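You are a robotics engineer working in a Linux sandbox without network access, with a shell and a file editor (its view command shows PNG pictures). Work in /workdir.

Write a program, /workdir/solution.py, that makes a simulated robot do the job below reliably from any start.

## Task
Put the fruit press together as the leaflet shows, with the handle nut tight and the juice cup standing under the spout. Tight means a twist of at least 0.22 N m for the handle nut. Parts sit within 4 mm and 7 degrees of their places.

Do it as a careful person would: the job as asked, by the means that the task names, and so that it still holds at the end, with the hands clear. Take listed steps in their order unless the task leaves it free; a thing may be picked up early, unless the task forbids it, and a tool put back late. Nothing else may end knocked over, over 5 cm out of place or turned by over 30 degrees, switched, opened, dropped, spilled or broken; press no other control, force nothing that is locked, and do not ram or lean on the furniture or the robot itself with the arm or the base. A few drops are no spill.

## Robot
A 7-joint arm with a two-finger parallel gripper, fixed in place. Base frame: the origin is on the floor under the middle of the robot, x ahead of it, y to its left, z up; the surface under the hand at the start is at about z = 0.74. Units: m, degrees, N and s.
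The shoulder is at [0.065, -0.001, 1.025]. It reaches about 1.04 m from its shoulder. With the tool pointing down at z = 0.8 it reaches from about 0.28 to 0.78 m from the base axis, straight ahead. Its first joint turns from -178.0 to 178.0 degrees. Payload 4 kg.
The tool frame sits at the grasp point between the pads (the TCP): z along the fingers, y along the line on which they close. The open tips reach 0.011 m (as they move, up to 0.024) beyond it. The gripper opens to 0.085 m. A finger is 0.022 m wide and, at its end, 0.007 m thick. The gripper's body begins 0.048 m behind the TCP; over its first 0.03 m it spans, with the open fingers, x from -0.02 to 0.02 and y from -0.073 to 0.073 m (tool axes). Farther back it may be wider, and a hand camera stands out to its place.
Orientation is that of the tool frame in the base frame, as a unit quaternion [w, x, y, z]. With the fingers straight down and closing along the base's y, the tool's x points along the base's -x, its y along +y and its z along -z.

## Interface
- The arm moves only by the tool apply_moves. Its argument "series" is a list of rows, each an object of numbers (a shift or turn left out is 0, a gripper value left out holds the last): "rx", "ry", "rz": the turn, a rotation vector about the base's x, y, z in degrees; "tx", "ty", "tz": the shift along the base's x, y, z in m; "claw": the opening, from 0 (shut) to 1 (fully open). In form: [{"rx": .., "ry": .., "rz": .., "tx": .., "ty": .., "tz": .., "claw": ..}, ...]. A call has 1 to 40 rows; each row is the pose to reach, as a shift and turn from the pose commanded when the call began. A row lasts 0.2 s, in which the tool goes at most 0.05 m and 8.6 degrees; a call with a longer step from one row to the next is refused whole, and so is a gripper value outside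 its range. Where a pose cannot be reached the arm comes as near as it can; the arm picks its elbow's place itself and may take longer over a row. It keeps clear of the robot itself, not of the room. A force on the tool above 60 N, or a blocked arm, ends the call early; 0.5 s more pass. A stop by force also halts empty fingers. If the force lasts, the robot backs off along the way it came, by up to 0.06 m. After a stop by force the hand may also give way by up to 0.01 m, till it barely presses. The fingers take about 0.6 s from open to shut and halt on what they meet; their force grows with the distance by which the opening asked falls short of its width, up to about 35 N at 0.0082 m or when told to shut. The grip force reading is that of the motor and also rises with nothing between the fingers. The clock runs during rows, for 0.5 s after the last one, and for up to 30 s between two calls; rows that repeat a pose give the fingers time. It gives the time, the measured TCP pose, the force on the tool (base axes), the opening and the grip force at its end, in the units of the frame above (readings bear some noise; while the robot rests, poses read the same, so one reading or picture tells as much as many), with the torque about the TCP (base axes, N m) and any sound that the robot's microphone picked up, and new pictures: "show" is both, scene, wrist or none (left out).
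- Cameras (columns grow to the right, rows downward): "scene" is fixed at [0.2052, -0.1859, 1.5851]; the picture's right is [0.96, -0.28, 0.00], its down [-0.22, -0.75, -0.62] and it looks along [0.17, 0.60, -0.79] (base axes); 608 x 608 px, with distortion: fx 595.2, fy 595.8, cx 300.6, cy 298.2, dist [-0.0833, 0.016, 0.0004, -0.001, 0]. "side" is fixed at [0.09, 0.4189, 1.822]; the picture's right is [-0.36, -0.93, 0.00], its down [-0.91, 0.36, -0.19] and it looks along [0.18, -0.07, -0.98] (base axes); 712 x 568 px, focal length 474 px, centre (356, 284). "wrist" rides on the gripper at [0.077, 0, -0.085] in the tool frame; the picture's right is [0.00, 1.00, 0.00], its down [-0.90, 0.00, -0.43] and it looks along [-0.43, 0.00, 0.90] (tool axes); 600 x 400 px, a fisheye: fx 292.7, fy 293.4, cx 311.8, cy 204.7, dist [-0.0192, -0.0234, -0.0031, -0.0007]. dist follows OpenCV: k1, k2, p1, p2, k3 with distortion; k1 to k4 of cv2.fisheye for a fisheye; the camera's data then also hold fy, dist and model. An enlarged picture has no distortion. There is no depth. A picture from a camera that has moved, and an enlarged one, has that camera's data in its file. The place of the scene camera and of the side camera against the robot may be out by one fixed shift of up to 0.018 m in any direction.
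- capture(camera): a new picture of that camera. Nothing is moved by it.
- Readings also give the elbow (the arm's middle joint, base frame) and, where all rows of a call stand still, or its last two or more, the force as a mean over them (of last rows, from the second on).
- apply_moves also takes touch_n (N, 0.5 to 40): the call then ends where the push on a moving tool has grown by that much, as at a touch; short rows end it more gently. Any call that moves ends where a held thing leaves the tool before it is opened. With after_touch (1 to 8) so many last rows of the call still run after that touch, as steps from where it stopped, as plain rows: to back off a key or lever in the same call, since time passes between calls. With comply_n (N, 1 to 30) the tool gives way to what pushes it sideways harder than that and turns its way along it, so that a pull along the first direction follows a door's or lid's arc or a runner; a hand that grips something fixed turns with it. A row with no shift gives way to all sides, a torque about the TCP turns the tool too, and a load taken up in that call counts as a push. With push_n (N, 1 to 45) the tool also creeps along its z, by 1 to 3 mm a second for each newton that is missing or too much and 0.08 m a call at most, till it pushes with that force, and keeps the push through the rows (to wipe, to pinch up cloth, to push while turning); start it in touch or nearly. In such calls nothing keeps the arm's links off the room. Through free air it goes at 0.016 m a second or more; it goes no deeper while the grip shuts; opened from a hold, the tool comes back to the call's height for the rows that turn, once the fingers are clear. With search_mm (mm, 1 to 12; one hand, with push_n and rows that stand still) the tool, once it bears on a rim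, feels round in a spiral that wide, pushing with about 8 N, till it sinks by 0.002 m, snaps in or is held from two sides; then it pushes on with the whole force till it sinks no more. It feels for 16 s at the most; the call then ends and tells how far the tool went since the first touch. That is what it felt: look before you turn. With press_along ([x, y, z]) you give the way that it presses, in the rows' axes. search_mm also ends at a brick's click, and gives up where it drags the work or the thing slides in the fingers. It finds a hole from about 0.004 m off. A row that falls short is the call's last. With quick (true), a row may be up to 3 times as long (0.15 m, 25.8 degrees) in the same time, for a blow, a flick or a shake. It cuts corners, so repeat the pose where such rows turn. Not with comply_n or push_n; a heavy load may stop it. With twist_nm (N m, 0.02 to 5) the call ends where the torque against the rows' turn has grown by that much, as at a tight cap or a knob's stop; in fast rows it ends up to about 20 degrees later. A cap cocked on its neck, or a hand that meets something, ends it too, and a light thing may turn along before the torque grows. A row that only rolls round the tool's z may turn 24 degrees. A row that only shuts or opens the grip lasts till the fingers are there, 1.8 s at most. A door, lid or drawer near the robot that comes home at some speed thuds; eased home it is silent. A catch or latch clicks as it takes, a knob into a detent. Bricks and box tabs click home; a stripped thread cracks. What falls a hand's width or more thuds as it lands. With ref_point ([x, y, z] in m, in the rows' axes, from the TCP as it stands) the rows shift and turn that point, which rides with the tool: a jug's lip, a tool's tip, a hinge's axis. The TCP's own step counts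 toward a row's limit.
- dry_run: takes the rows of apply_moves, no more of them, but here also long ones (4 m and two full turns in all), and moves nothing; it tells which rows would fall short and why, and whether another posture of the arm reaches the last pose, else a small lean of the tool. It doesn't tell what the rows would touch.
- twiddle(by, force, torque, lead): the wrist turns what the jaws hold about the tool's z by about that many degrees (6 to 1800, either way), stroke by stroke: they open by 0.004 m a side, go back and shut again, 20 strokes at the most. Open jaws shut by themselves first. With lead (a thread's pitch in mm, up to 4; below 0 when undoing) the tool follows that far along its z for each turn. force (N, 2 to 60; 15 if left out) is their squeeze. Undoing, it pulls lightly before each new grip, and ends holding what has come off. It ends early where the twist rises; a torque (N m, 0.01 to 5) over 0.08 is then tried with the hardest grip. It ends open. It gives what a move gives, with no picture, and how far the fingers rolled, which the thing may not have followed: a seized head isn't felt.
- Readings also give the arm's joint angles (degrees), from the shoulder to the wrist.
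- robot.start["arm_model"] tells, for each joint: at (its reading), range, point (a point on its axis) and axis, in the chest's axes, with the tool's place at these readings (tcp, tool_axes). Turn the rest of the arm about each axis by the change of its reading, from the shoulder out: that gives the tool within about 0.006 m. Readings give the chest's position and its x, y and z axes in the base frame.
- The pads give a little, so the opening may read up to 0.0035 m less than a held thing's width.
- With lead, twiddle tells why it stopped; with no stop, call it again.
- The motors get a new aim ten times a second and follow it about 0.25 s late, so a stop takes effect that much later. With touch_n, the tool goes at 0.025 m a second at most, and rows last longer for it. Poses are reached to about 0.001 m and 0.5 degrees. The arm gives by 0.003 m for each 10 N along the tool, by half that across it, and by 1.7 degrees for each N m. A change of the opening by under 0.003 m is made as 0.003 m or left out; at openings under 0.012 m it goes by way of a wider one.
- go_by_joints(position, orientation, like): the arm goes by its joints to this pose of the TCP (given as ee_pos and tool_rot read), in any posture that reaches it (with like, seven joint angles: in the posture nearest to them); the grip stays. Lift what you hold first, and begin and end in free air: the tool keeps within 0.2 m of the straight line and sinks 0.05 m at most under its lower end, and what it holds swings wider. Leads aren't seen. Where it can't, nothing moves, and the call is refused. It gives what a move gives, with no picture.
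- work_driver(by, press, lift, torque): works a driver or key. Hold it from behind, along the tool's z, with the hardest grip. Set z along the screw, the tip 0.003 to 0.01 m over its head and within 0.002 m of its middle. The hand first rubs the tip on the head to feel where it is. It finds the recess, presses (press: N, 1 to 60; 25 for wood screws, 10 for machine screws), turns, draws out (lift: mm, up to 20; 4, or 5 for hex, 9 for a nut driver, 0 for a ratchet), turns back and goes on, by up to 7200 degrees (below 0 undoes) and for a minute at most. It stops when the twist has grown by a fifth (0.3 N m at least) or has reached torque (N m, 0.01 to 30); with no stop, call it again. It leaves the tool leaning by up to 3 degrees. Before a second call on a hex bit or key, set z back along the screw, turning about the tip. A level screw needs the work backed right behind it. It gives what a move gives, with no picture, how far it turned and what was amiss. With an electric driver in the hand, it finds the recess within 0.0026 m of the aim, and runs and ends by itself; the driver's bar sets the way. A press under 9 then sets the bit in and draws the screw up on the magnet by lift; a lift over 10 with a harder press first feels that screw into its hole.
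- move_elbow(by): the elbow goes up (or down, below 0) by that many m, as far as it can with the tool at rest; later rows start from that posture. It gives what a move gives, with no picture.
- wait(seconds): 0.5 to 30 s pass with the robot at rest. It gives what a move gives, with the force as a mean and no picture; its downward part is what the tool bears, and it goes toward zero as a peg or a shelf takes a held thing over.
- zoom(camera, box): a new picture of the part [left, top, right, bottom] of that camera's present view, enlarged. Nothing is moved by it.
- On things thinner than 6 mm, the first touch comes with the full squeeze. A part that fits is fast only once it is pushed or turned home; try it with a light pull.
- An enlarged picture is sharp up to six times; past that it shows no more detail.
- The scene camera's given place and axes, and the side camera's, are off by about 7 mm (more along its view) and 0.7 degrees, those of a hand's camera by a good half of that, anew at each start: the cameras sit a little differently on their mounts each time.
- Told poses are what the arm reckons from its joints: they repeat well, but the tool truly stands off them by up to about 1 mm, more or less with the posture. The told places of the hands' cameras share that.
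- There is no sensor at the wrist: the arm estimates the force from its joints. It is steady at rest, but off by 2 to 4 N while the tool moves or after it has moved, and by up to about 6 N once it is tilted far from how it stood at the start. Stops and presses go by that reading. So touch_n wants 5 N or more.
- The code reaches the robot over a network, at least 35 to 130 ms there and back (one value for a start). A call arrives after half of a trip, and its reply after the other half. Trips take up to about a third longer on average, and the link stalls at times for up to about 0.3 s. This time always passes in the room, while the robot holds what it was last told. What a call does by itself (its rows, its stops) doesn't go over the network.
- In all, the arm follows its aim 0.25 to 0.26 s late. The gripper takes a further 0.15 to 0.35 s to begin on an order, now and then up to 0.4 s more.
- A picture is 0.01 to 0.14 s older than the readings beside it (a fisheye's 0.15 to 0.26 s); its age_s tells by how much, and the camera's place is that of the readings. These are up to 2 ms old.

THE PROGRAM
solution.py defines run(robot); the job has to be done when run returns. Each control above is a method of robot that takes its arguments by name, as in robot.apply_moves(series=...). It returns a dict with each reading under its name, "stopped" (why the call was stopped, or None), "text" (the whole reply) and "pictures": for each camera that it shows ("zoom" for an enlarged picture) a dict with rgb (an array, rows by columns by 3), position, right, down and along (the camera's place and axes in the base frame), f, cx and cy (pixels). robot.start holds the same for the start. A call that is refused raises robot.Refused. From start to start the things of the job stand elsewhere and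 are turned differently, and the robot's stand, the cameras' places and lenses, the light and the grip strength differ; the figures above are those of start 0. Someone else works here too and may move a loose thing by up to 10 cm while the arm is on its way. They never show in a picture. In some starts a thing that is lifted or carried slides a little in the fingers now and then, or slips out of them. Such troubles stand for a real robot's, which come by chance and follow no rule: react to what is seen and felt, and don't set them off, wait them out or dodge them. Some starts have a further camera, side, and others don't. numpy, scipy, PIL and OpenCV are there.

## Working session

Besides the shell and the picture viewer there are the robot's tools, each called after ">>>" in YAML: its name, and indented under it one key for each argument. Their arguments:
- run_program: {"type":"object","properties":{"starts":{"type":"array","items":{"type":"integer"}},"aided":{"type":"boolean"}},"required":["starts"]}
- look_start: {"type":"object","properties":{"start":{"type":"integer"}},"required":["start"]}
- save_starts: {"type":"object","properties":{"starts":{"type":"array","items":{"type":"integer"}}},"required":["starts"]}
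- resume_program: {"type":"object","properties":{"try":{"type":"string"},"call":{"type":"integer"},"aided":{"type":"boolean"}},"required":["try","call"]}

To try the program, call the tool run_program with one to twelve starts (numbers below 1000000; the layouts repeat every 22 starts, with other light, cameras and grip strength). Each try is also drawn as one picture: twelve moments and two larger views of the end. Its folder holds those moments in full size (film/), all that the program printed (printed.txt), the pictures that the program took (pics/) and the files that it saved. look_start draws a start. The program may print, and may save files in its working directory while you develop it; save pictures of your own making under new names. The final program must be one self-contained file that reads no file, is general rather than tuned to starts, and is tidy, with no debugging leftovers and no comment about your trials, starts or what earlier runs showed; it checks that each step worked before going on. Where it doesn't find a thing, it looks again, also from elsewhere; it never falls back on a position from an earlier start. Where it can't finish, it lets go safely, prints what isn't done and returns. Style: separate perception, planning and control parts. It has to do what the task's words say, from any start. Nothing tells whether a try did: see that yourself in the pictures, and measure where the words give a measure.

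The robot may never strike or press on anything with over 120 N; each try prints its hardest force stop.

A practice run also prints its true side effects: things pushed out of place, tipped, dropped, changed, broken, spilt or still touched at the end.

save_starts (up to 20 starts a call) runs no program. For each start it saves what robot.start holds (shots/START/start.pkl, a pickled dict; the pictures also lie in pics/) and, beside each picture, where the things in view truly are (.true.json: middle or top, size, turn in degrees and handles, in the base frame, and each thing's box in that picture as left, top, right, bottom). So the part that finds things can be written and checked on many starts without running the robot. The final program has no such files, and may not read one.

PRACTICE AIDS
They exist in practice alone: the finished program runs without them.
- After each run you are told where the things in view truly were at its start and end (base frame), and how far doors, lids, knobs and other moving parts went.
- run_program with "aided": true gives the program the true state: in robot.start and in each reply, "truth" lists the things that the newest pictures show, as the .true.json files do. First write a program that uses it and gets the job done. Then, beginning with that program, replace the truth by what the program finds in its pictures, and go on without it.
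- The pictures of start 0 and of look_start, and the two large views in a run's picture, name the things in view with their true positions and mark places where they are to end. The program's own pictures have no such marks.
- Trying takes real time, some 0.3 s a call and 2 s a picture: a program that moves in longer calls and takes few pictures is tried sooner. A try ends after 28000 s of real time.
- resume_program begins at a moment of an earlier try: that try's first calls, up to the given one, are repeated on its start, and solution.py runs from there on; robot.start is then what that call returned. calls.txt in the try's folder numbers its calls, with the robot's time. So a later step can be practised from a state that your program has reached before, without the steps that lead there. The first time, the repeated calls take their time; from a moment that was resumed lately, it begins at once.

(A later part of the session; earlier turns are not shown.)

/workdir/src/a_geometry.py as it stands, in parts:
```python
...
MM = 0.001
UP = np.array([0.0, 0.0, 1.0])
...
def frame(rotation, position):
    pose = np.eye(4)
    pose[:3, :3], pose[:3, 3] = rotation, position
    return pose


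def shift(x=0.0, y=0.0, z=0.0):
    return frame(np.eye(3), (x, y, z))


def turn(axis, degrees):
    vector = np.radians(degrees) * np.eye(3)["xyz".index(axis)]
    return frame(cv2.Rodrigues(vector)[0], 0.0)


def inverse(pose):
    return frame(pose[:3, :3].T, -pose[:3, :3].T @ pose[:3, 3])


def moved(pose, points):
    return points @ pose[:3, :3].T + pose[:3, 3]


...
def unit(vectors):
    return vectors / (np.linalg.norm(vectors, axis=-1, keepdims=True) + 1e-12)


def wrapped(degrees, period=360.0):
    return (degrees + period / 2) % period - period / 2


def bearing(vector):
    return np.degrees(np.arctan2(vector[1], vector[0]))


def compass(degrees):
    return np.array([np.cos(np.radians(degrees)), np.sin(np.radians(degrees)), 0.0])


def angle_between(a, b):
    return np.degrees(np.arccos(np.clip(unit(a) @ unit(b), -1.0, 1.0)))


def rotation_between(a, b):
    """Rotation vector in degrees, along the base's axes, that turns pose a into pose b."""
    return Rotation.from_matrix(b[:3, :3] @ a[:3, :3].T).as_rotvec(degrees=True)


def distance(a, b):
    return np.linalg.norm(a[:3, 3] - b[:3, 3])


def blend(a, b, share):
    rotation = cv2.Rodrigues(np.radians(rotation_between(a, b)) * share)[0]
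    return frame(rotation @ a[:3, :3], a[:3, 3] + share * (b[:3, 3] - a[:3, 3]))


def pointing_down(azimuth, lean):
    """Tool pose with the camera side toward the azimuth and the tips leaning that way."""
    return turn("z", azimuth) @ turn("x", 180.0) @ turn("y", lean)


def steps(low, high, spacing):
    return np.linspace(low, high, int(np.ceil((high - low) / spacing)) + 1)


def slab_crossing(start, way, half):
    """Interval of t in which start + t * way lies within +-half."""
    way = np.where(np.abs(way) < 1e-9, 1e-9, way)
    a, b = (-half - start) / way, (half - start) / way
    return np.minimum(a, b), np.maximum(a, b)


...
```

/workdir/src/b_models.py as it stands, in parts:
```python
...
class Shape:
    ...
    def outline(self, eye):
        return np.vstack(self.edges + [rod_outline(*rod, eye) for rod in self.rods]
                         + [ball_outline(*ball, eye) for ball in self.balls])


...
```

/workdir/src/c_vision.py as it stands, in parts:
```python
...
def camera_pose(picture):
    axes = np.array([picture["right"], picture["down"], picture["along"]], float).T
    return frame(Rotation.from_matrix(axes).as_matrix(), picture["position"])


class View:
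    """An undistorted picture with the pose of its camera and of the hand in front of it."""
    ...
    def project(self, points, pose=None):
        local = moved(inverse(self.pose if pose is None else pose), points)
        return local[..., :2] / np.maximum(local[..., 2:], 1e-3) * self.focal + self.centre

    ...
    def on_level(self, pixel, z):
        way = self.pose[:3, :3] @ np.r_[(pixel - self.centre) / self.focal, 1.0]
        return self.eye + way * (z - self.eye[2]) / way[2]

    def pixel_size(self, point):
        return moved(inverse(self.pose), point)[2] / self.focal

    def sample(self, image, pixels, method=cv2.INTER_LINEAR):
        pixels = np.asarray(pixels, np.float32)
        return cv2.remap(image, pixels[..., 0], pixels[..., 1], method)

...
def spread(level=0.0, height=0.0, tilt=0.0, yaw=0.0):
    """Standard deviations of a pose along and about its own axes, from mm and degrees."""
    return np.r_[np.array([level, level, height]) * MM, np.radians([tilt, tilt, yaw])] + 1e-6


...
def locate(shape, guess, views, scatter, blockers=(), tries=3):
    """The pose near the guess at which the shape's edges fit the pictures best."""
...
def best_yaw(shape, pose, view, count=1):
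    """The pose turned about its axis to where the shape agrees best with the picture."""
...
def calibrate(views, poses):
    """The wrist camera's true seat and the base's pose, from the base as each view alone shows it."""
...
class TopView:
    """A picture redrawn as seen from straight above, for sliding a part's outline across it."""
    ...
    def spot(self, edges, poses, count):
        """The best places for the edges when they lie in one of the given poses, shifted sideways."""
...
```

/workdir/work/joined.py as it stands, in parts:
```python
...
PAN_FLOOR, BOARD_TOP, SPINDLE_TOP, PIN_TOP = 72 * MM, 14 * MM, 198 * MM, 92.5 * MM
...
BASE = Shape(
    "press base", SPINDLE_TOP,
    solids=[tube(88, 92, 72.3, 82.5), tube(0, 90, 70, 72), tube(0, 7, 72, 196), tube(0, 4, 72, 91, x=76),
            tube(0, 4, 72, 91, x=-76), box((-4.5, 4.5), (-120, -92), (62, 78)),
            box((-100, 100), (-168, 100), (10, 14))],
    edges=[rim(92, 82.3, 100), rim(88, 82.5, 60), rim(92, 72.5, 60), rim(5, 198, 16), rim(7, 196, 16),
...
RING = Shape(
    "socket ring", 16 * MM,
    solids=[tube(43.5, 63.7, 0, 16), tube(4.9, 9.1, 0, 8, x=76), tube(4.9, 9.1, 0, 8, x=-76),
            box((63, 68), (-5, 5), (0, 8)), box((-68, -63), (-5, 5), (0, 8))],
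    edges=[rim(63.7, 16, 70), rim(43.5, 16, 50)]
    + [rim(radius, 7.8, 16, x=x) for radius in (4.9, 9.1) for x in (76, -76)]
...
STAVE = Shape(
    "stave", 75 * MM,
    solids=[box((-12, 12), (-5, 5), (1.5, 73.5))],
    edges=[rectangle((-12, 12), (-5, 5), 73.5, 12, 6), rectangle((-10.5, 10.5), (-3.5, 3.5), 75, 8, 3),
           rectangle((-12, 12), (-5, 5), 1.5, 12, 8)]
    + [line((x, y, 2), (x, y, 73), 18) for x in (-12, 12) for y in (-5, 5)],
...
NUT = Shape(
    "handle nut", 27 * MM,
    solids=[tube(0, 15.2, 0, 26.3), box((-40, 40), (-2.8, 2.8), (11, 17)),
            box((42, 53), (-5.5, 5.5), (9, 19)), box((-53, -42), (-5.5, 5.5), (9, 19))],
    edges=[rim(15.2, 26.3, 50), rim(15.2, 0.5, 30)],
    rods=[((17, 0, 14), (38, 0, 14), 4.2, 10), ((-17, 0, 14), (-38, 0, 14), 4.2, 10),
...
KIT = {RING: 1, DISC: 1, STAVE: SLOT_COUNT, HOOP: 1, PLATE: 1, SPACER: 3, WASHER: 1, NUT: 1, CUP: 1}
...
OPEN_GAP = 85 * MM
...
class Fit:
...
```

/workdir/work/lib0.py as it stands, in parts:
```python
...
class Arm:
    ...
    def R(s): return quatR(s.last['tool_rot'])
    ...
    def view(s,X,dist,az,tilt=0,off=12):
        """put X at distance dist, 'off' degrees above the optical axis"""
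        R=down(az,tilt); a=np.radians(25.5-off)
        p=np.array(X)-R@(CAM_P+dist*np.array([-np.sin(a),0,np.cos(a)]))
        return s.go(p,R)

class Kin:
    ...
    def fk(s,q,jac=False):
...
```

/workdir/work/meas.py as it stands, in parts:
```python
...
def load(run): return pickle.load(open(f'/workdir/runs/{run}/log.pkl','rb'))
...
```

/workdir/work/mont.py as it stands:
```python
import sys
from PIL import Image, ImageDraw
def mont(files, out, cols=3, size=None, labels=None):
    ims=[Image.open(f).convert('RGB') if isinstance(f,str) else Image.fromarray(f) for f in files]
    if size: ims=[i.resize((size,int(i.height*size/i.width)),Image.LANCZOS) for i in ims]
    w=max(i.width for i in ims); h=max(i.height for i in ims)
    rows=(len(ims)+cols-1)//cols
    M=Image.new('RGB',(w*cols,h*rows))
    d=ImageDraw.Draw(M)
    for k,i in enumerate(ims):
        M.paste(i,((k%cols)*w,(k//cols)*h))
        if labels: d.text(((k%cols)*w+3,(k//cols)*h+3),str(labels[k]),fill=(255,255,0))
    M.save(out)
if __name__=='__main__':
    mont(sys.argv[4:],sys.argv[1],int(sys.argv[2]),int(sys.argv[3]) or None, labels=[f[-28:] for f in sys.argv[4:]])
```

```bash
cd /workdir/src; python3 - <<'E'
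s=open('a_geometry.py').read()
s=s.replace('''def steps(low, high, spacing):''','''def tilt_to(direction):
    """The smallest turn that takes straight down into the direction."""
    axis = unit(np.cross(-UP, direction))
    return frame(cv2.Rodrigues(axis * np.radians(angle_between(-UP, direction)))[0], 0.0)


def levelled(pose, height):
    """The pose set upright at the given height."""
    return shift(*pose[:2, 3], height) @ turn("z", bearing(pose[:3, 0]))


def tilt(pose):
    return angle_between(pose[:3, 2], UP)


def steps(low, high, spacing):''')
s=s.replace('''def slab_crossing(''','''def straight(start, goal, stride=35 * MM, swing=7.0):
    """Poses in even steps along the straight way from start (left out) to goal."""
    count = int(max(distance(start, goal) / stride, np.linalg.norm(rotation_between(start, goal)) / swing)) + 1
    return [blend(start, goal, (index + 1) / count) for index in range(count)]


def slab_crossing(''')
open('a_geometry.py','w').write(s)
E
cat > e_reach.py <<'E'


# ======================================================================================
# Planning: where the arm can go
# ======================================================================================

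class Reach:
    """The arm with its elbow straight up, the posture in which all the work is done."""

    def __init__(self, start):
        model = start["arm_model"]
        chest = frame(np.array(start["chest axes"]).T, start["chest position"])
        joints, tcp = moved(chest, np.array(model["point"])), moved(chest, np.array(model["tcp"]))
        self.shoulder = np.r_[joints[0, :2], joints[1, 2]]
        self.upper, self.fore, self.hand = np.linalg.norm(np.diff([*joints[1::2], tcp], axis=0), axis=1)
        self.limits = np.array(model["range"])
        self.longest = self.upper + self.fore - 14 * MM

    def azimuth(self, point):
        return bearing(point - self.shoulder)

    def radius(self, point):
        return np.linalg.norm((point - self.shoulder)[:2])

    def point(self, azimuth, radius, z):
        return np.r_[(self.shoulder + radius * compass(azimuth))[:2], z]

    def wrist(self, tool):
        return tool[:3, 3] - self.hand * tool[:3, 2]

    def posture(self, tool):
        """The seven joint angles, with the elbow stretched out if the pose is too far."""
        arm = self.wrist(tool) - self.shoulder
        bend = np.arccos(np.clip((arm @ arm - self.upper ** 2 - self.fore ** 2) / (2 * self.upper * self.fore), -1, 1))
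        slack = np.arctan2(self.fore * np.sin(bend), self.upper + self.fore * np.cos(bend))
        lift, bend = angle_between(arm, UP) - np.degrees(slack), np.degrees(bend)
        hand = inverse(turn("z", bearing(arm)) @ turn("y", lift + bend)) @ tool
        return np.array([bearing(arm), lift, 0.0, bend, -bearing(hand[:2, 2]), angle_between(hand[:3, 2], UP),
                         wrapped(180.0 - bearing([-hand[2, 0], hand[2, 1]]))])

    def strain(self, tool):
        """About 0 for an easy pose, about 1 for one near the arm's limits, infinite beyond them."""
        angles = self.posture(tool)
        spare = self.longest - np.linalg.norm(self.wrist(tool) - self.shoulder)
        if spare < 0 or min((angles - self.limits[:, 0]).min(), (self.limits[:, 1] - angles).min()) < 6.0:
            return np.inf
        if max(abs(angles[4]) + 60.0, abs(angles[6])) > 150.0:
            return np.inf
        return max(1 - spare / (30 * MM), 0.0) ** 2 + (angles[6] / 150.0) ** 4

    def within(self, tool):
        """The pose drawn in toward the robot, at the same height, as far as the arm needs."""
        arm = self.wrist(tool) - self.shoulder
        excess = np.linalg.norm(arm[:2]) - np.sqrt(max(self.longest ** 2 - arm[2] ** 2, 0.01))
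        return shift(*(-max(excess, 0.0) * compass(bearing(arm)))) @ tool

    def arc(self, start, goal):
        """Poses round the robot from start to goal; the camera side never turns to face the robot."""
        def polar(pose):
            azimuth = self.azimuth(pose[:3, 3])
            local = turn("z", -azimuth) @ pose
            yaw = bearing((inverse(tilt_to(local[:3, 2])) @ local)[:3, 0])
            return np.r_[azimuth, self.radius(pose[:3, 3]), pose[2, 3], yaw, local[:3, 2]]

        def pose_at(values):
            rotation = turn("z", values[0]) @ tilt_to(values[4:]) @ pointing_down(values[3], 0.0)
            return self.within(frame(rotation[:3, :3], self.point(*values[:3])))

        corners = [start, *map(pose_at, np.linspace(polar(start), polar(goal), 121)[1:-1]), goal]
        effort = np.cumsum([max(distance(a, b) / (35 * MM), np.linalg.norm(rotation_between(a, b)) / 7.0)
                            for a, b in zip(corners, corners[1:])])
        marks = np.searchsorted(effort, steps(0.0, effort[-1], 0.8)[1:-1])
        corners = [start, *(corners[mark + 1] for mark in marks), goal]
        return [pose for a, b in zip(corners, corners[1:]) for pose in straight(a, b, 45 * MM, 8.0)]


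SIGHT_LEAN = 13.0       # lean at which the middle of the field above the fingers lies straight below


def viewpoint(eye, point, azimuth, seat):
    """The tool pose that puts the wrist camera at the eye, looking at the point."""
    rotation = (tilt_to(point - eye) @ pointing_down(azimuth, SIGHT_LEAN))[:3, :3]
    return frame(rotation, eye - rotation @ seat[:3, 3])
E
cat > g_arm.py <<'E'


# ======================================================================================
# Control: the arm, the gripper and the cameras
# ======================================================================================

class Arm:
    """The robot's controls in terms of tool poses."""

    def __init__(self, robot):
        self.robot, self.reach = robot, Reach(robot.start)
        self.take(robot.start)
        self.lens = robot.start["pictures"].get("wrist") or robot.capture(camera="wrist")["pictures"]["wrist"]
        self.seat = inverse(self.tool) @ camera_pose(self.lens)     # the camera on the hand, as told
        self.mount = np.eye(4)                                      # what it is off by

    def take(self, reading):
        w, x, y, z = reading["tool_rot"]
        self.tool = frame(Rotation.from_quat([x, y, z, w]).as_matrix(), reading["ee_pos"])
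        self.gap, self.joints = reading["finger_gap"], np.array(reading["joint angles"])
        self.reading = reading
        return reading["stopped"] if "stopped" in reading else None

    def follow(self, poses, gap=None, **options):
        """Take the tool through the poses, one row each. Returns why it stopped early, if it did."""
        origin, poses = self.tool, list(poses)
        while poses:
            rows = []
            while poses and len(rows) < 40 and np.linalg.norm(rotation_between(origin, poses[0])) < 160.0:
                pose = poses.pop(0)
                values = np.r_[pose[:3, 3] - origin[:3, 3], rotation_between(origin, pose)]
                rows.append(dict(zip(("tx", "ty", "tz", "rx", "ry", "rz"), map(float, values))))
            if gap is not None:
                rows[0]["claw"] = float(np.clip(gap / OPEN_GAP, 0.0, 1.0))
            stopped = self.take(self.robot.apply_moves(series=rows, **options))
            if stopped:
                return stopped
            origin = pose
        return None

    def follow_and_rest(self, poses, gap=None):
        """As follow, and then stand still long enough for a picture to show the final pose."""
        return self.follow(poses + poses[-1:] * 3, gap)

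    def set_gap(self, gap):
        return self.follow([self.tool] * 2, gap)

    def unfold(self, tool):
        """Go to the pose by the joints, into the posture with the elbow up. False if that is refused."""
        x, y, z, w = map(float, Rotation.from_matrix(tool[:3, :3]).as_quat())
        try:
            self.take(self.robot.go_by_joints(position=tool[:3, 3].tolist(), orientation=[w, x, y, z],
                                              like=self.reach.posture(tool).tolist()))
        except self.robot.Refused:
            return False
        self.take(self.robot.wait(seconds=0.5))
        return True

    def wrist_pixels(self, points):
        """Where the points lie in the wrist camera's fisheye picture."""
        local = moved(inverse(self.tool @ self.seat @ self.mount), points)
        angle = np.arctan2(np.linalg.norm(local[:, :2], axis=1), local[:, 2]).clip(max=1.2)
        angle = angle * np.polyval([*self.lens["dist"][::-1], 1.0], angle ** 2)
        return unit(local[:, :2]) * angle[:, None] * self.lens["f"] + [self.lens["cx"], self.lens["cy"]]

    def look(self, points, border=8 * MM):
        """An enlarged wrist picture of the points and their surroundings."""
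        points = np.atleast_2d(points)
        size = np.array(self.lens["rgb"].shape[1::-1])
        pixels = self.wrist_pixels(points).clip(0, size)
        border = border / np.linalg.norm(points.mean(0) - moved(self.tool, self.seat[:3, 3])) * self.lens["f"]
        half = int(np.clip(np.ptp(pixels, axis=0).max() / 2 + border, 50, 170))
        middle = ((pixels.min(0) + pixels.max(0)) / 2).clip(half, size - half).astype(int)
        box = [*(middle - half).tolist(), *(middle + half).tolist()]
        picture = self.robot.zoom(camera="wrist", box=box)["pictures"]["zoom"]
        self.tool = camera_pose(picture) @ inverse(self.seat)       # finer than the rounded reading
        return View(picture, self.mount, self.tool, self.gap)

    def fixed_views(self):
        """Undistorted pictures from the cameras that stand in the room."""
        for name, picture in self.robot.start["pictures"].items():
            if name != "wrist":
                box = [0, 0, *picture["rgb"].shape[1::-1]]
                yield View(self.robot.zoom(camera=name, box=box)["pictures"]["zoom"])
E
cat > d_find.py <<'E'


# ======================================================================================
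# Perception: finding things
# ======================================================================================

TABLE_GUESS = 0.74


def largest_patch(mask):
    _, labels, stats, _ = cv2.connectedComponentsWithStats(mask.astype(np.uint8))
    return labels == (stats[1:, cv2.CC_STAT_AREA].argmax() + 1 if len(stats) > 1 else -1)


def redness(lab):
    return (lab[..., 1] > 18) & (lab[..., 1] > 0.9 * lab[..., 2]) & (lab[..., 2] > 0)


def red_pan(view, table):
    """Roughly where the press's red pan stands, or None if the view shows no such patch."""
    pixels = np.argwhere(largest_patch(redness(view.lab)))[:, ::-1]
    if not len(pixels):
        return None
    point = view.on_level(pixels.mean(0), table + PAN_FLOOR)
    return point if len(pixels) * view.pixel_size(point) ** 2 > (60 * MM) ** 2 else None


def spot_base(view, table, blockers=()):
    """The best fit of the press base anywhere in the view."""
    rims = np.vstack(BASE.edges[:2])[::2]
    guesses = [guess for _, pose in TopView(view, table + PAN_FLOOR).spot(rims, [shift(z=table)], 1)
               for guess in best_yaw(BASE, pose, view, 3)]
    fits = [locate(BASE, guess, [view], spread(3, 6, 0.3, 2), blockers, tries=1) for guess in guesses]
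    return max(fits, key=lambda fit: fit.support, default=Fit(np.eye(4), 0.0, 0.0))
E
cd ..; cat > work/x_survey.py <<'E'

import pickle,time
def run(robot):
    arm=Arm(robot); R=arm.reach; out=dict(cal=[],tiles=[])
    pics=[]
    zoom=robot.zoom
    class W:
        def __getattr__(s,k): return getattr(robot,k)
        def zoom(s,**kw):
            r=robot.zoom(**kw); pics.append(r['pictures']['zoom']); return r
    arm.robot=W()
    try:
        for v in arm.fixed_views():
            pan=red_pan(v,TABLE_GUESS); print('pan',pan)
            if pan is not None: break
        az=R.azimuth(pan); views=[];poses=[]
        for k,(yaw,side,lean) in enumerate(((0,180,15),(100,-90,22),(0,0,12),(-100,90,22))):
            eye=pan+0.36*(np.cos(np.radians(lean))*UP+np.sin(np.radians(lean))*compass(az+side))
            T=R.within(viewpoint(eye,pan,az+yaw,arm.seat))
            if k==0: print('unfold',arm.unfold(T))
            else: arm.follow_and_rest(R.arc(arm.tool,T))
            v=arm.look(pan,0.15); f=spot_base(v,TABLE_GUESS); views.append(v); poses.append(f.pose)
            out['cal'].append((pics[-1],arm.tool))
            print(f.pose[:3,3].round(4),round(bearing(f.pose[:3,0]),1),round(f.support,2),arm.joints.round(),R.posture(T).round(),round(distance(T,arm.tool),4))
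        arm.mount,fit=calibrate(views,poses); print(arm.mount[:3,3].round(4),rotation_between(np.eye(4),arm.mount).round(2),fit.pose[:3,3].round(4),round(fit.support,2))
        out.update(mount=arm.mount,base=fit.pose,seat=arm.seat)
        table=fit.pose[2,3]; az=R.azimuth(fit.pose[:3,3]); anchor=R.point(az,0.45,table)
        for r,d in ((.47,-12),(.47,-42),(.72,-30),(.76,-5),(.76,18),(.72,38),(.5,28)):
            P=R.point(az+d,r,table); eye=P+0.35*(anchor-P)+0.46*UP
            T=R.within(viewpoint(eye,P,R.azimuth(eye),arm.seat))
            arm.follow_and_rest(R.arc(arm.tool,T)); arm.look(P,0.19); out['tiles'].append((pics[-1],arm.tool))
        print(arm.joints.round(),arm.reading['time_s'])
    finally:
        pickle.dump(out,open('survey.pkl','wb'))
E
cat src/[a-y]_*.py work/x_survey.py > solution.py; python3 -c "
import sys; sys.path.insert(0,'work')
from dev import *
from lib0 import Kin,quatR
s=pickle.load(open('shots/2/start.pkl','rb')); R=Reach(s); K=Kin(s)
for T in (shift(.4,.4,.9)@pointing_down(100,25),shift(.2,.8,.77)@pointing_down(60,35),shift(.5,.1,.8)@pointing_down(-80,20)):
    q=R.posture(T); p,Rr=K.fk(q); print(q,p-T[:3,3],rotation_between(T,frame(Rr,p)),R.strain(T))
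t=time.time();a=R.arc(shift(.4,.4,.9)@pointing_down(160,25),shift(.5,.1,.8)@pointing_down(-100,20)); print(len(a),time.time()-t,max(np.linalg.norm(rotation_between(x,y)) for x,y in zip(a,a[1:])))
print(len(R.arc(a[0],a[0])))
"
```

```text
[ 36.7815  30.7343   0.     100.175  -33.9579  42.4877  87.2956] [-0.0009  0.0011  0.0001] [-0.0029  0.0063  0.0172] 0.11471085506222978
[ 85.4749  66.0913   0.      57.0084  31.4455  28.2225 -49.6351] [-0.0015 -0.0001 -0.0002] [-0.012  -0.0026  0.0115] 0.011989237016264073
[  25.8415   41.2883    0.      101.3921   27.0651   46.3142 -126.2415] [-0.0008  0.0011 -0.0001] [-0.0065  0.0101  0.0128] 0.5016989345441092
48 0.024656057357788086 6.640041844152561
1
```

>>> run_program:
  starts: [0,3,7,10,14,17]

```text
start 0: the program ran to its end; ended at 49 s after 24 calls; force stops 0; side effects: none; picture: runs/007_start0/film.png
truly, at the start (base frame, m): press base middle [0.318, 0.452, 0.839], turned 139.0 degrees; socket ring middle [0.148, 0.788, 0.756], turned -50.0 degrees; top hoop middle [0.005, 0.677, 0.756], turned 0.0 degrees; stave middle [0.364, 0.251, 0.785], turned -45.0 degrees; stave middle [0.403, 0.212, 0.785], turned -45.0 degrees; stave middle [0.442, 0.173, 0.785], turned -45.0 degrees; stave middle [0.481, 0.134, 0.785], turned -45.0 degrees; stave middle [0.52, 0.095, 0.785], turned -45.0 degrees; stave middle [0.41, 0.297, 0.785], turned -45.0 degrees; stave middle [0.449, 0.258, 0.785], turned -45.0 degrees; stave middle [0.488, 0.219, 0.785], turned -45.0 degrees; stave middle [0.527, 0.18, 0.785], turned -45.0 degrees; stave middle [0.566, 0.141, 0.785], turned -45.0 degrees; drain disc middle [0.1, 0.538, 0.76], turned -32.0 degrees; pressing plate middle [0.204, 0.603, 0.762],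 turned 133.0 degrees; spacer block middle [0.376, 0.169, 0.755], turned -40.0 degrees
truly, at the end (base frame, m): press base middle [0.318, 0.452, 0.839], turned 139.0 degrees; socket ring middle [0.148, 0.788, 0.756], turned -50.0 degrees; top hoop middle [0.005, 0.677, 0.756], turned 0.0 degrees; stave middle [0.364, 0.251, 0.785], turned -45.0 degrees; stave middle [0.403, 0.212, 0.785], turned -45.0 degrees; stave middle [0.442, 0.173, 0.785], turned -45.0 degrees; stave middle [0.481, 0.134, 0.785], turned -45.0 degrees; stave middle [0.52, 0.095, 0.785], turned -45.0 degrees; stave middle [0.41, 0.297, 0.785], turned -45.0 degrees; stave middle [0.449, 0.258, 0.785], turned -45.0 degrees; stave middle [0.488, 0.219, 0.785], turned -45.0 degrees; stave middle [0.527, 0.18, 0.785], turned -45.0 degrees; stave middle [0.566, 0.141, 0.785], turned -45.0 degrees; drain disc middle [0.1, 0.538, 0.76], turned -32.0 degrees; pressing plate middle [0.204, 0.603, 0.762], turned 133.0 degrees; spacer block middle [0.376, 0.169, 0.755], turned -40.0 degrees
pan [0.29126247 0.40714167 0.812     ]
unfold True
[0.2963 0.4246 0.7426] 139.9 0.85 [ 56. -12.  -3. 124.  -2.  41.   2.] [ 60. -13.   0. 124.  -0.  41.   0.] 0.0006
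[0.2967 0.4261 0.7429] 140.0 0.81 [ 30.  41.   7.  59. -31. 103. 136.] [ 27.  41.   0.  58. -28. 102. 134.] 0.0006
[0.2975 0.4258 0.7424] 140.0 0.83 [ 82.  23.  34.  75. -13.  85.  12.] [60. 21.  0. 75. -0. 83.  0.] 0.0007
[0.294  0.4252 0.743 ] 139.9 0.79 [ 113.   46.   44.   59.    3.   97. -116.] [  94.   41.    0.   59.   28.  102. -134.] 0.0007
[-0.0019  0.0015  0.0038] [ 0.24 -0.03  0.84] [0.296  0.4253 0.7394] 0.66
[ 70.   4.  -4.  96. -12.  66.   8.] 48.5

start 3: the program ran to its end; ended at 51 s after 24 calls; force stops 0; side effects: none; picture: runs/007_start3/film.png
truly, at the start (base frame, m): press base middle [0.41, 0.474, 0.839], turned -45.0 degrees; socket ring middle [0.192, 0.811, 0.756], turned 107.0 degrees; top hoop middle [0.062, 0.686, 0.756], turned 126.0 degrees; stave middle [0.435, 0.251, 0.785], turned -45.0 degrees; stave middle [0.474, 0.212, 0.785], turned -45.0 degrees; stave middle [0.513, 0.173, 0.785], turned -45.0 degrees; stave middle [0.552, 0.134, 0.785], turned -45.0 degrees; stave middle [0.59, 0.095, 0.785], turned -45.0 degrees; stave middle [0.481, 0.297, 0.785], turned -45.0 degrees; stave middle [0.52, 0.258, 0.785], turned -45.0 degrees; stave middle [0.559, 0.219, 0.785], turned -45.0 degrees; stave middle [0.598, 0.18, 0.785], turned -45.0 degrees; stave middle [0.636, 0.141, 0.785], turned -45.0 degrees; drain disc middle [0.13, 0.512, 0.76], turned 123.0 degrees; pressing plate middle [0.219, 0.59, 0.762], turned -87.0 degrees; spacer block middle [0.547, 0.391, 0.756], turned -32.0 degrees
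truly, at the end (base frame, m): press base middle [0.41, 0.474, 0.839], turned -45.0 degrees; socket ring middle [0.192, 0.811, 0.756], turned 107.0 degrees; top hoop middle [0.062, 0.686, 0.756], turned 126.0 degrees; stave middle [0.435, 0.251, 0.785], turned -45.0 degrees; stave middle [0.474, 0.212, 0.785], turned -45.0 degrees; stave middle [0.513, 0.173, 0.785], turned -45.0 degrees; stave middle [0.552, 0.134, 0.785], turned -45.0 degrees; stave middle [0.59, 0.095, 0.785], turned -45.0 degrees; stave middle [0.481, 0.297, 0.785], turned -45.0 degrees; stave middle [0.52, 0.258, 0.785], turned -45.0 degrees; stave middle [0.559, 0.219, 0.785], turned -45.0 degrees; stave middle [0.598, 0.18, 0.785], turned -45.0 degrees; stave middle [0.636, 0.141, 0.785], turned -45.0 degrees; drain disc middle [0.13, 0.512, 0.76], turned 123.0 degrees; pressing plate middle [0.219, 0.59, 0.762], turned -87.0 degrees; spacer block middle [0.547, 0.391, 0.756], turned -32.0 degrees
pan [0.40736822 0.51439121 0.812     ]
unfold True
[0.4334 0.5006 0.7436] -45.1 0.91 [ 51.   9.  -5. 103.   1.  40.  -1.] [ 56.   9.   0. 104.   0.  40.  -0.] 0.0008
[0.4289 0.4943 0.7444] -45.0 0.89 [ 25.  61. -25.  22. -12. 112. 113.] [ 29.  59.   0.  23. -33. 114. 118.] 0.0004
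[0.4341 0.5016 0.7421] -45.3 0.88 [ 56.  48.   1.  27.  -1. 104.   0.] [ 56.  48.   0.  28.   0. 103.  -0.] 0.0003
[0.4383 0.4952 0.7461] -45.2 0.87 [  88.   60.   28.   23.   10.  112. -111.] [  83.   59.    0.   23.   33.  114. -118.] 0.0005
[0.0017 0.0043 0.0035] [ 0.    0.23 -0.28] [0.4336 0.4958 0.7408] 0.76
[ 60.   4.  -6.  96. -12.  66.   8.] 51.0

start 7: the program ran to its end; ended at 50 s after 24 calls; force stops 0; side effects: none; picture: runs/007_start7/film.png
truly, at the start (base frame, m): press base middle [0.376, 0.525, 0.839], turned -44.0 degrees; socket ring middle [0.221, 0.858, 0.756], turned -138.0 degrees; top hoop middle [0.078, 0.721, 0.756], turned 135.0 degrees; stave middle [0.435, 0.322, 0.785], turned -45.0 degrees; stave middle [0.474, 0.283, 0.785], turned -45.0 degrees; stave middle [0.513, 0.244, 0.785], turned -45.0 degrees; stave middle [0.552, 0.205, 0.785], turned -45.0 degrees; stave middle [0.59, 0.166, 0.785], turned -45.0 degrees; stave middle [0.481, 0.368, 0.785], turned -45.0 degrees; stave middle [0.52, 0.329, 0.785], turned -45.0 degrees; stave middle [0.559, 0.29, 0.785], turned -45.0 degrees; stave middle [0.598, 0.251, 0.785], turned -45.0 degrees; stave middle [0.636, 0.212, 0.785], turned -45.0 degrees; drain disc middle [0.161, 0.584, 0.76], turned 121.0 degrees; pressing plate middle [0.269, 0.672, 0.762], turned 135.0 degrees; spacer block middle [0.512, 0.172, 0.754], turned 47.0 degrees
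truly, at the end (base frame, m): press base middle [0.376, 0.525, 0.839], turned -44.0 degrees; socket ring middle [0.221, 0.858, 0.756], turned -138.0 degrees; top hoop middle [0.078, 0.721, 0.756], turned 135.0 degrees; stave middle [0.435, 0.322, 0.785], turned -45.0 degrees; stave middle [0.474, 0.283, 0.785], turned -45.0 degrees; stave middle [0.513, 0.244, 0.785], turned -45.0 degrees; stave middle [0.552, 0.205, 0.785], turned -45.0 degrees; stave middle [0.59, 0.166, 0.785], turned -45.0 degrees; stave middle [0.481, 0.368, 0.785], turned -45.0 degrees; stave middle [0.52, 0.329, 0.785], turned -45.0 degrees; stave middle [0.559, 0.29, 0.785], turned -45.0 degrees; stave middle [0.598, 0.251, 0.785], turned -45.0 degrees; stave middle [0.636, 0.212, 0.785], turned -45.0 degrees; drain disc middle [0.161, 0.584, 0.76], turned 121.0 degrees; pressing plate middle [0.269, 0.672, 0.762], turned 135.0 degrees; spacer block middle [0.512, 0.172, 0.754], turned 47.0 degrees
pan [0.42527783 0.57095422 0.812     ]
unfold True
[0.3966 0.5545 0.7356] -44.3 0.86 [57. 16. -0. 94. -0. 42.  0.] [57. 16.  0. 94.  0. 42. -0.] 0.0013
[0.3935 0.5471 0.7362] -44.2 0.84 [ 28.  61. -29.  22.  -9. 111. 110.] [ 32.  59.   0.  23. -33. 113. 116.] 0.0006
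[0.3951 0.5534 0.7352] -44.4 0.86 [ 57.  50.  -2.  22.   2. 106.  -0.] [ 57.  50.   0.  23.   0. 106.  -0.] 0.0013
[0.4051 0.5501 0.7363] -44.4 0.86 [  86.   59.   24.   23.   13.  111. -111.] [  82.   59.    0.   23.   33.  113. -116.] 0.0011
[ 0.0041  0.0001 -0.0044] [-0.43  0.06  0.11] [0.3988 0.5494 0.7399] 0.72
[ 59.   4. -13.  96. -11.  66.   7.] 50.3

start 10: the program ran to its end; ended at 49 s after 24 calls; force stops 0; side effects: none; picture: runs/007_start10/film.png
truly, at the start (base frame, m): press base middle [0.312, 0.379, 0.839], turned -50.0 degrees; socket ring middle [0.145, 0.7, 0.756], turned -46.0 degrees; top hoop middle [-0.026, 0.653, 0.756], turned -50.0 degrees; stave middle [0.364, 0.18, 0.785], turned -45.0 degrees; stave middle [0.403, 0.141, 0.785], turned -45.0 degrees; stave middle [0.442, 0.103, 0.785], turned -45.0 degrees; stave middle [0.481, 0.064, 0.785], turned -45.0 degrees; stave middle [0.52, 0.025, 0.785], turned -45.0 degrees; stave middle [0.41, 0.226, 0.785], turned -45.0 degrees; stave middle [0.449, 0.187, 0.785], turned -45.0 degrees; stave middle [0.488, 0.148, 0.785], turned -45.0 degrees; stave middle [0.527, 0.11, 0.785], turned -45.0 degrees; stave middle [0.566, 0.071, 0.785], turned -45.0 degrees; drain disc middle [0.077, 0.438, 0.76], turned 179.0 degrees; pressing plate middle [0.198, 0.543, 0.762], turned 134.0 degrees; spacer block middle [0.482, 0.305, 0.756], turned -8.0 degrees
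truly, at the end (base frame, m): press base middle [0.312, 0.379, 0.839], turned -50.0 degrees; socket ring middle [0.145, 0.7, 0.756], turned -46.0 degrees; top hoop middle [-0.026, 0.653, 0.756], turned -50.0 degrees; stave middle [0.364, 0.18, 0.785], turned -45.0 degrees; stave middle [0.403, 0.141, 0.785], turned -45.0 degrees; stave middle [0.442, 0.103, 0.785], turned -45.0 degrees; stave middle [0.481, 0.064, 0.785], turned -45.0 degrees; stave middle [0.52, 0.025, 0.785], turned -45.0 degrees; stave middle [0.41, 0.226, 0.785], turned -45.0 degrees; stave middle [0.449, 0.187, 0.785], turned -45.0 degrees; stave middle [0.488, 0.148, 0.785], turned -45.0 degrees; stave middle [0.527, 0.11, 0.785], turned -45.0 degrees; stave middle [0.566, 0.071, 0.785], turned -45.0 degrees; drain disc middle [0.077, 0.438, 0.76], turned 179.0 degrees; pressing plate middle [0.198, 0.543, 0.762], turned 134.0 degrees; spacer block middle [0.482, 0.305, 0.756], turned -8.0 degrees
pan [0.31794523 0.40797573 0.812     ]
unfold True
[0.336  0.4029 0.73  ] -49.8 0.9 [ 53. -10.  -3. 122.  -2.  40.   2.] [ 58. -10.   0. 122.   0.  40.  -0.] 0.0012
[0.3343 0.4007 0.73  ] -49.8 0.87 [ 25.  44.   1.  54. -29. 104. 132.] [ 25.  43.   0.  55. -28. 103. 132.] 0.001
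[0.3333 0.3983 0.7304] -50.0 0.89 [ 76.  24.  29.  72. -12.  86.  10.] [58. 23.  0. 72.  0. 84. -0.] 0.0014
[0.3403 0.4008 0.7303] -49.8 0.82 [ 111.   49.   52.   56.   -3.   98. -110.] [  91.   43.    0.   55.   28.  103. -132.] 0.0015
[-0.0005  0.0003 -0.0107] [-0.06  0.29  0.08] [0.3368 0.4008 0.7406] 0.8
[ 74.   3.   6.  96. -13.  66.   9.] 49.1

start 14: the program ran to its end; ended at 52 s after 24 calls; force stops 0; side effects: none; picture: runs/007_start14/film.png
truly, at the start (base frame, m): press base middle [0.339, 0.544, 0.839], turned -45.0 degrees; socket ring middle [0.147, 0.837, 0.756], turned -48.0 degrees; top hoop middle [0.001, 0.781, 0.756], turned 43.0 degrees; stave middle [0.364, 0.322, 0.785], turned -45.0 degrees; stave middle [0.403, 0.283, 0.785], turned -45.0 degrees; stave middle [0.442, 0.244, 0.785], turned -45.0 degrees; stave middle [0.481, 0.205, 0.785], turned -45.0 degrees; stave middle [0.52, 0.166, 0.785], turned -45.0 degrees; stave middle [0.41, 0.368, 0.785], turned -45.0 degrees; stave middle [0.449, 0.329, 0.785], turned -45.0 degrees; stave middle [0.488, 0.29, 0.785], turned -45.0 degrees; stave middle [0.527, 0.251, 0.785], turned -45.0 degrees; stave middle [0.566, 0.212, 0.785], turned -45.0 degrees; drain disc middle [0.054, 0.584, 0.76], turned 143.0 degrees; pressing plate middle [0.195, 0.678, 0.762], turned 132.0 degrees; spacer block middle [0.457, 0.454, 0.756], turned 68.0 degrees
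truly, at the end (base frame, m): press base middle [0.339, 0.544, 0.839], turned -45.0 degrees; socket ring middle [0.147, 0.837, 0.756], turned -48.0 degrees; top hoop middle [0.001, 0.781, 0.756], turned 43.0 degrees; stave middle [0.364, 0.322, 0.785], turned -45.0 degrees; stave middle [0.403, 0.283, 0.785], turned -45.0 degrees; stave middle [0.442, 0.244, 0.785], turned -45.0 degrees; stave middle [0.481, 0.205, 0.785], turned -45.0 degrees; stave middle [0.52, 0.166, 0.785], turned -45.0 degrees; stave middle [0.41, 0.368, 0.785], turned -45.0 degrees; stave middle [0.449, 0.329, 0.785], turned -45.0 degrees; stave middle [0.488, 0.29, 0.785], turned -45.0 degrees; stave middle [0.527, 0.251, 0.785], turned -45.0 degrees; stave middle [0.566, 0.212, 0.785], turned -45.0 degrees; drain disc middle [0.054, 0.584, 0.76], turned 143.0 degrees; pressing plate middle [0.195, 0.678, 0.762], turned 132.0 degrees; spacer block middle [0.457, 0.454, 0.756], turned 68.0 degrees
pan [0.38253963 0.56716363 0.812     ]
unfold True
[0.3639 0.5756 0.7384] -45.0 0.85 [58. 13. -2. 98.  0. 41. -0.] [60. 13.  0. 98.  0. 41. -0.] 0.0013
[0.3577 0.5685 0.7391] -45.0 0.78 [ 30.  60. -27.  23. -10. 111. 112.] [ 35.  59.   0.  23. -33. 113. 117.] 0.0012
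[0.3634 0.5742 0.7368] -45.0 0.83 [ 60.  50.  -0.  23.   0. 106.   0.] [ 60.  50.   0.  23.   0. 106.  -0.] 0.0014
[0.37   0.5679 0.7386] -45.1 0.83 [  91.   59.   26.   24.   11.  111. -112.] [  86.   59.    0.   23.   33.  113. -117.] 0.0014
[ 0.0036  0.0028 -0.0026] [-0.35 -0.09 -0.13] [0.3637 0.5694 0.7405] 0.78
[ 66.   4. -10.  96. -11.  66.   8.] 51.4

start 17: the program ran to its end; ended at 51 s after 24 calls; force stops 0; side effects: none; picture: runs/007_start17/film.png
truly, at the start (base frame, m): press base middle [0.479, 0.467, 0.839], turned -42.0 degrees; socket ring middle [0.279, 0.769, 0.756], turned -45.0 degrees; top hoop middle [0.171, 0.647, 0.756], turned -51.0 degrees; stave middle [0.505, 0.242, 0.785], turned -43.0 degrees; stave middle [0.545, 0.204, 0.785], turned -43.0 degrees; stave middle [0.585, 0.166, 0.785], turned -43.0 degrees; stave middle [0.625, 0.128, 0.785], turned -43.0 degrees; stave middle [0.665, 0.091, 0.785], turned -43.0 degrees; stave middle [0.55, 0.289, 0.785], turned -43.0 degrees; stave middle [0.59, 0.251, 0.785], turned -43.0 degrees; stave middle [0.63, 0.213, 0.785], turned -43.0 degrees; stave middle [0.67, 0.176, 0.785], turned -43.0 degrees; stave middle [0.71, 0.138, 0.785], turned -43.0 degrees; drain disc middle [0.217, 0.492, 0.76], turned -15.0 degrees; pressing plate middle [0.352, 0.616, 0.762], turned 121.0 degrees; spacer block middle [0.584, 0.325, 0.756], turned 168.0 degrees
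truly, at the end (base frame, m): press base middle [0.479, 0.467, 0.839], turned -42.0 degrees; socket ring middle [0.279, 0.769, 0.756], turned -45.0 degrees; top hoop middle [0.171, 0.647, 0.756], turned -51.0 degrees; stave middle [0.505, 0.242, 0.785], turned -43.0 degrees; stave middle [0.545, 0.204, 0.785], turned -43.0 degrees; stave middle [0.585, 0.166, 0.785], turned -43.0 degrees; stave middle [0.625, 0.128, 0.785], turned -43.0 degrees; stave middle [0.665, 0.091, 0.785], turned -43.0 degrees; stave middle [0.55, 0.289, 0.785], turned -43.0 degrees; stave middle [0.59, 0.251, 0.785], turned -43.0 degrees; stave middle [0.63, 0.213, 0.785], turned -43.0 degrees; stave middle [0.67, 0.176, 0.785], turned -43.0 degrees; stave middle [0.71, 0.138, 0.785], turned -43.0 degrees; drain disc middle [0.217, 0.492, 0.76], turned -15.0 degrees; pressing plate middle [0.352, 0.616, 0.762], turned 121.0 degrees; spacer block middle [0.584, 0.325, 0.756], turned 168.0 degrees
pan [0.53181314 0.48803563 0.812     ]
unfold True
[0.5052 0.4939 0.7432] -41.9 0.88 [46. 16. -1. 94.  1. 42. -0.] [46. 16.  0. 94.  0. 42. -0.] 0.0014
[0.5008 0.4955 0.7436] -42.0 0.81 [ 16.  61. -28.  21. -10. 112. 111.] [ 21.  59.   0.  23. -33. 113. 116.] 0.0018
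[0.5062 0.4943 0.7416] -42.0 0.85 [ 46.  50.  -1.  23.   1. 106.  -0.] [ 46.  50.   0.  23.   0. 106.  -0.] 0.0014
[0.5018 0.4894 0.7434] -42.0 0.86 [  75.   59.   25.   24.   12.  110. -111.] [  71.   59.    0.   23.   33.  113. -116.] 0.0015
[-0.0022  0.0021  0.0027] [-0.15  0.07 -0.29] [0.5016 0.4929 0.7402] 0.81
[ 50.   4. -12.  96. -11.  66.   7.] 50.5
```

```bash
cd /workdir/work; python3 - <<'E'
import pickle,numpy as np
from mont import mont
ims=[]
for s in (0,7,10,14):
    d=pickle.load(open(f'../runs/007_start{s}/survey.pkl','rb'))
    ims+=[p['rgb'] for p,T in d['tiles']]
    print([p['f'] for p,T in d['tiles']])
mont(ims,'m.png',7,285,None)
E
```

```text
[570.7, 592.0, 608.3, 592.3, 600.8, 616.0, 584.9]
[570.7, 591.8, 604.2, 592.0, 597.9, 614.5, 583.3]
[574.6, 594.8, 606.8, 597.7, 602.2, 616.0, 589.0]
[569.1, 585.2, 604.2, 586.6, 597.9, 610.6, 573.5]
```

View /workdir/work/m.png

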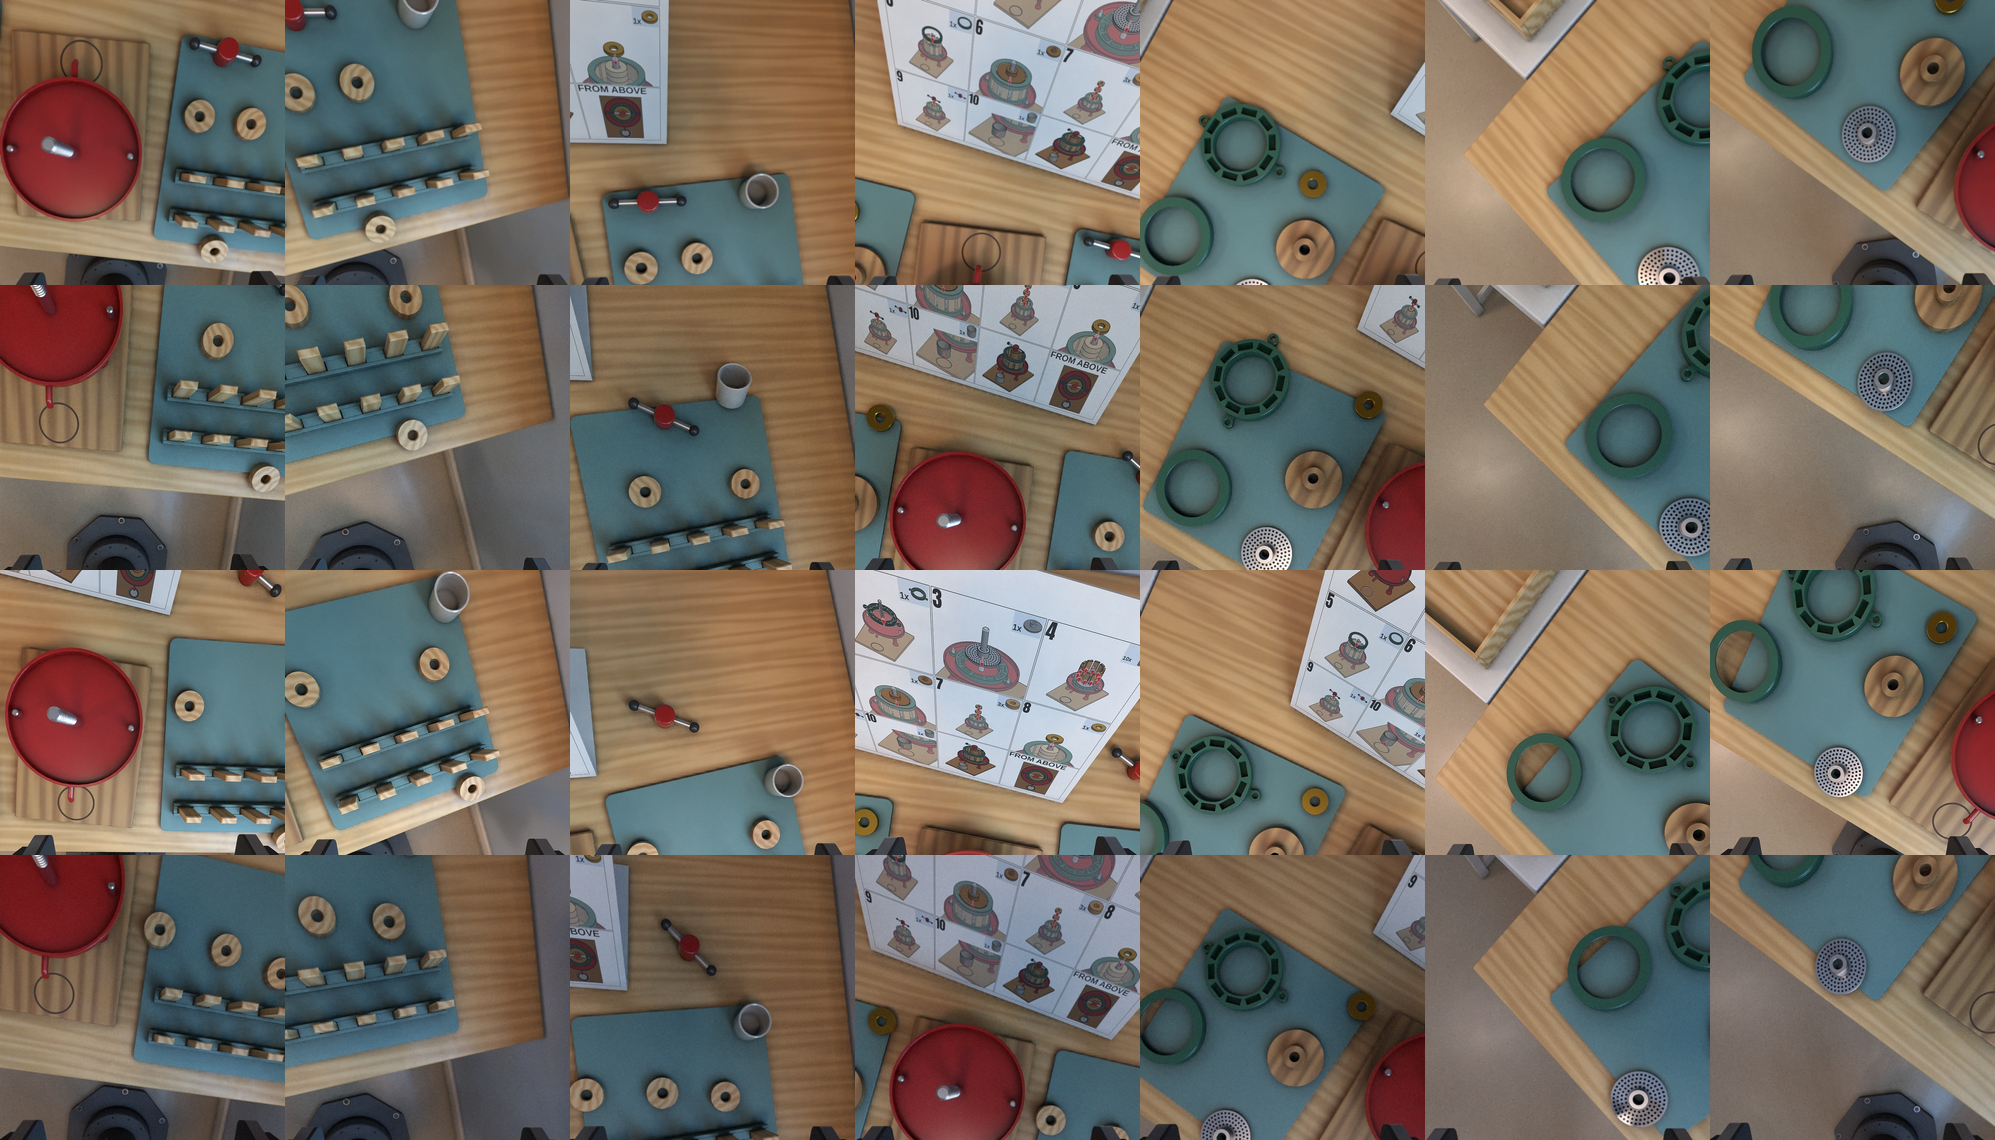

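```bash
cd /workdir/work; cat > t2.py <<'E'
from dev import *
import json,glob
def truth(i):
    T={}
    for f in glob.glob(f'/workdir/shots/{i}/pics/*.true.json'):
        for t in json.load(open(f))['things']: T[(t['name'],tuple(t['centre']))]=t
    return list(T.values())
def load(s):
    d=pickle.load(open(f'../runs/007_start{s}/survey.pkl','rb'))
    return d,[View(p,d['mount'],T) for p,T in d['tiles']]
if __name__=='__main__':
  for s in map(int,sys.argv[1:]):
    d,views=load(s); table=d['base'][2,3]; TR=truth(s); res=[]
    t0=time.time()
    for k,v in enumerate(views):
        top=TopView(v,table+.03)
        for sh,n in KIT.items():
            edges=np.vstack(sh.edges[:sh.lead]); 
            if sh is NUT: edges=sh.outline(np.array([0,0,.5]))
            if sh is STAVE: edges=np.vstack([sh.edges[0],sh.edges[1]])
            edges=edges[::len(edges)//70+1]
            yaws=np.arange(0,180,15 if sh is STAVE else 6) if sh in (STAVE,NUT) else [0]
            for score,pose in top.spot(edges,[shift(z=table+z)@turn('z',y) for y in yaws for z in ((.008,) if sh is STAVE else (.004,))],n+(6 if sh is STAVE else 2)):
                if sh is RING: pose=best_yaw(sh,pose,v)[0]
                f=locate(sh,pose,[v],spread(2,4 if sh is not STAVE else 1,4 if sh is not STAVE else .5,5),tries=1)
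                c=moved(f.pose,np.array([0,0,sh.height/2]))
                tr=[np.linalg.norm(c-t['centre']) for t in TR if t['name']==sh.name]
                px=v.project(moved(f.pose,sh.edges[0][::3,:3]*[.85,.85,1])); col=np.median(v.sample(v.lab,px[None])[0],0)
                res.append((sh.name,k,score,f.support,f.seen,min(tr)*1000 if tr else -1,c,tilt(f.pose),col))
    print('start',s,time.time()-t0)
    pickle.dump(res,open(f'det{s}.pkl','wb'))
E
(python3 t2.py 0 3 7 & python3 t2.py 10 14 17; wait); python3 - <<'E'
import pickle,numpy as np
np.set_printoptions(precision=0,suppress=True)
R=[(s,)+r for s in (0,3,7,10,14,17) for r in pickle.load(open(f'/workdir/work/det{s}.pkl','rb'))]
import matplotlib
E
```

```text
start 10 54.263713359832764
start 14 54.6912899017334
start 17 56.736589670181274
start 0 54.45399260520935
start 3 54.84194278717041
start 7 56.48147416114807Traceback (most recent call last):
  File "<stdin>", line 4, in <module>
ModuleNotFoundError: No module named 'matplotlib'
```

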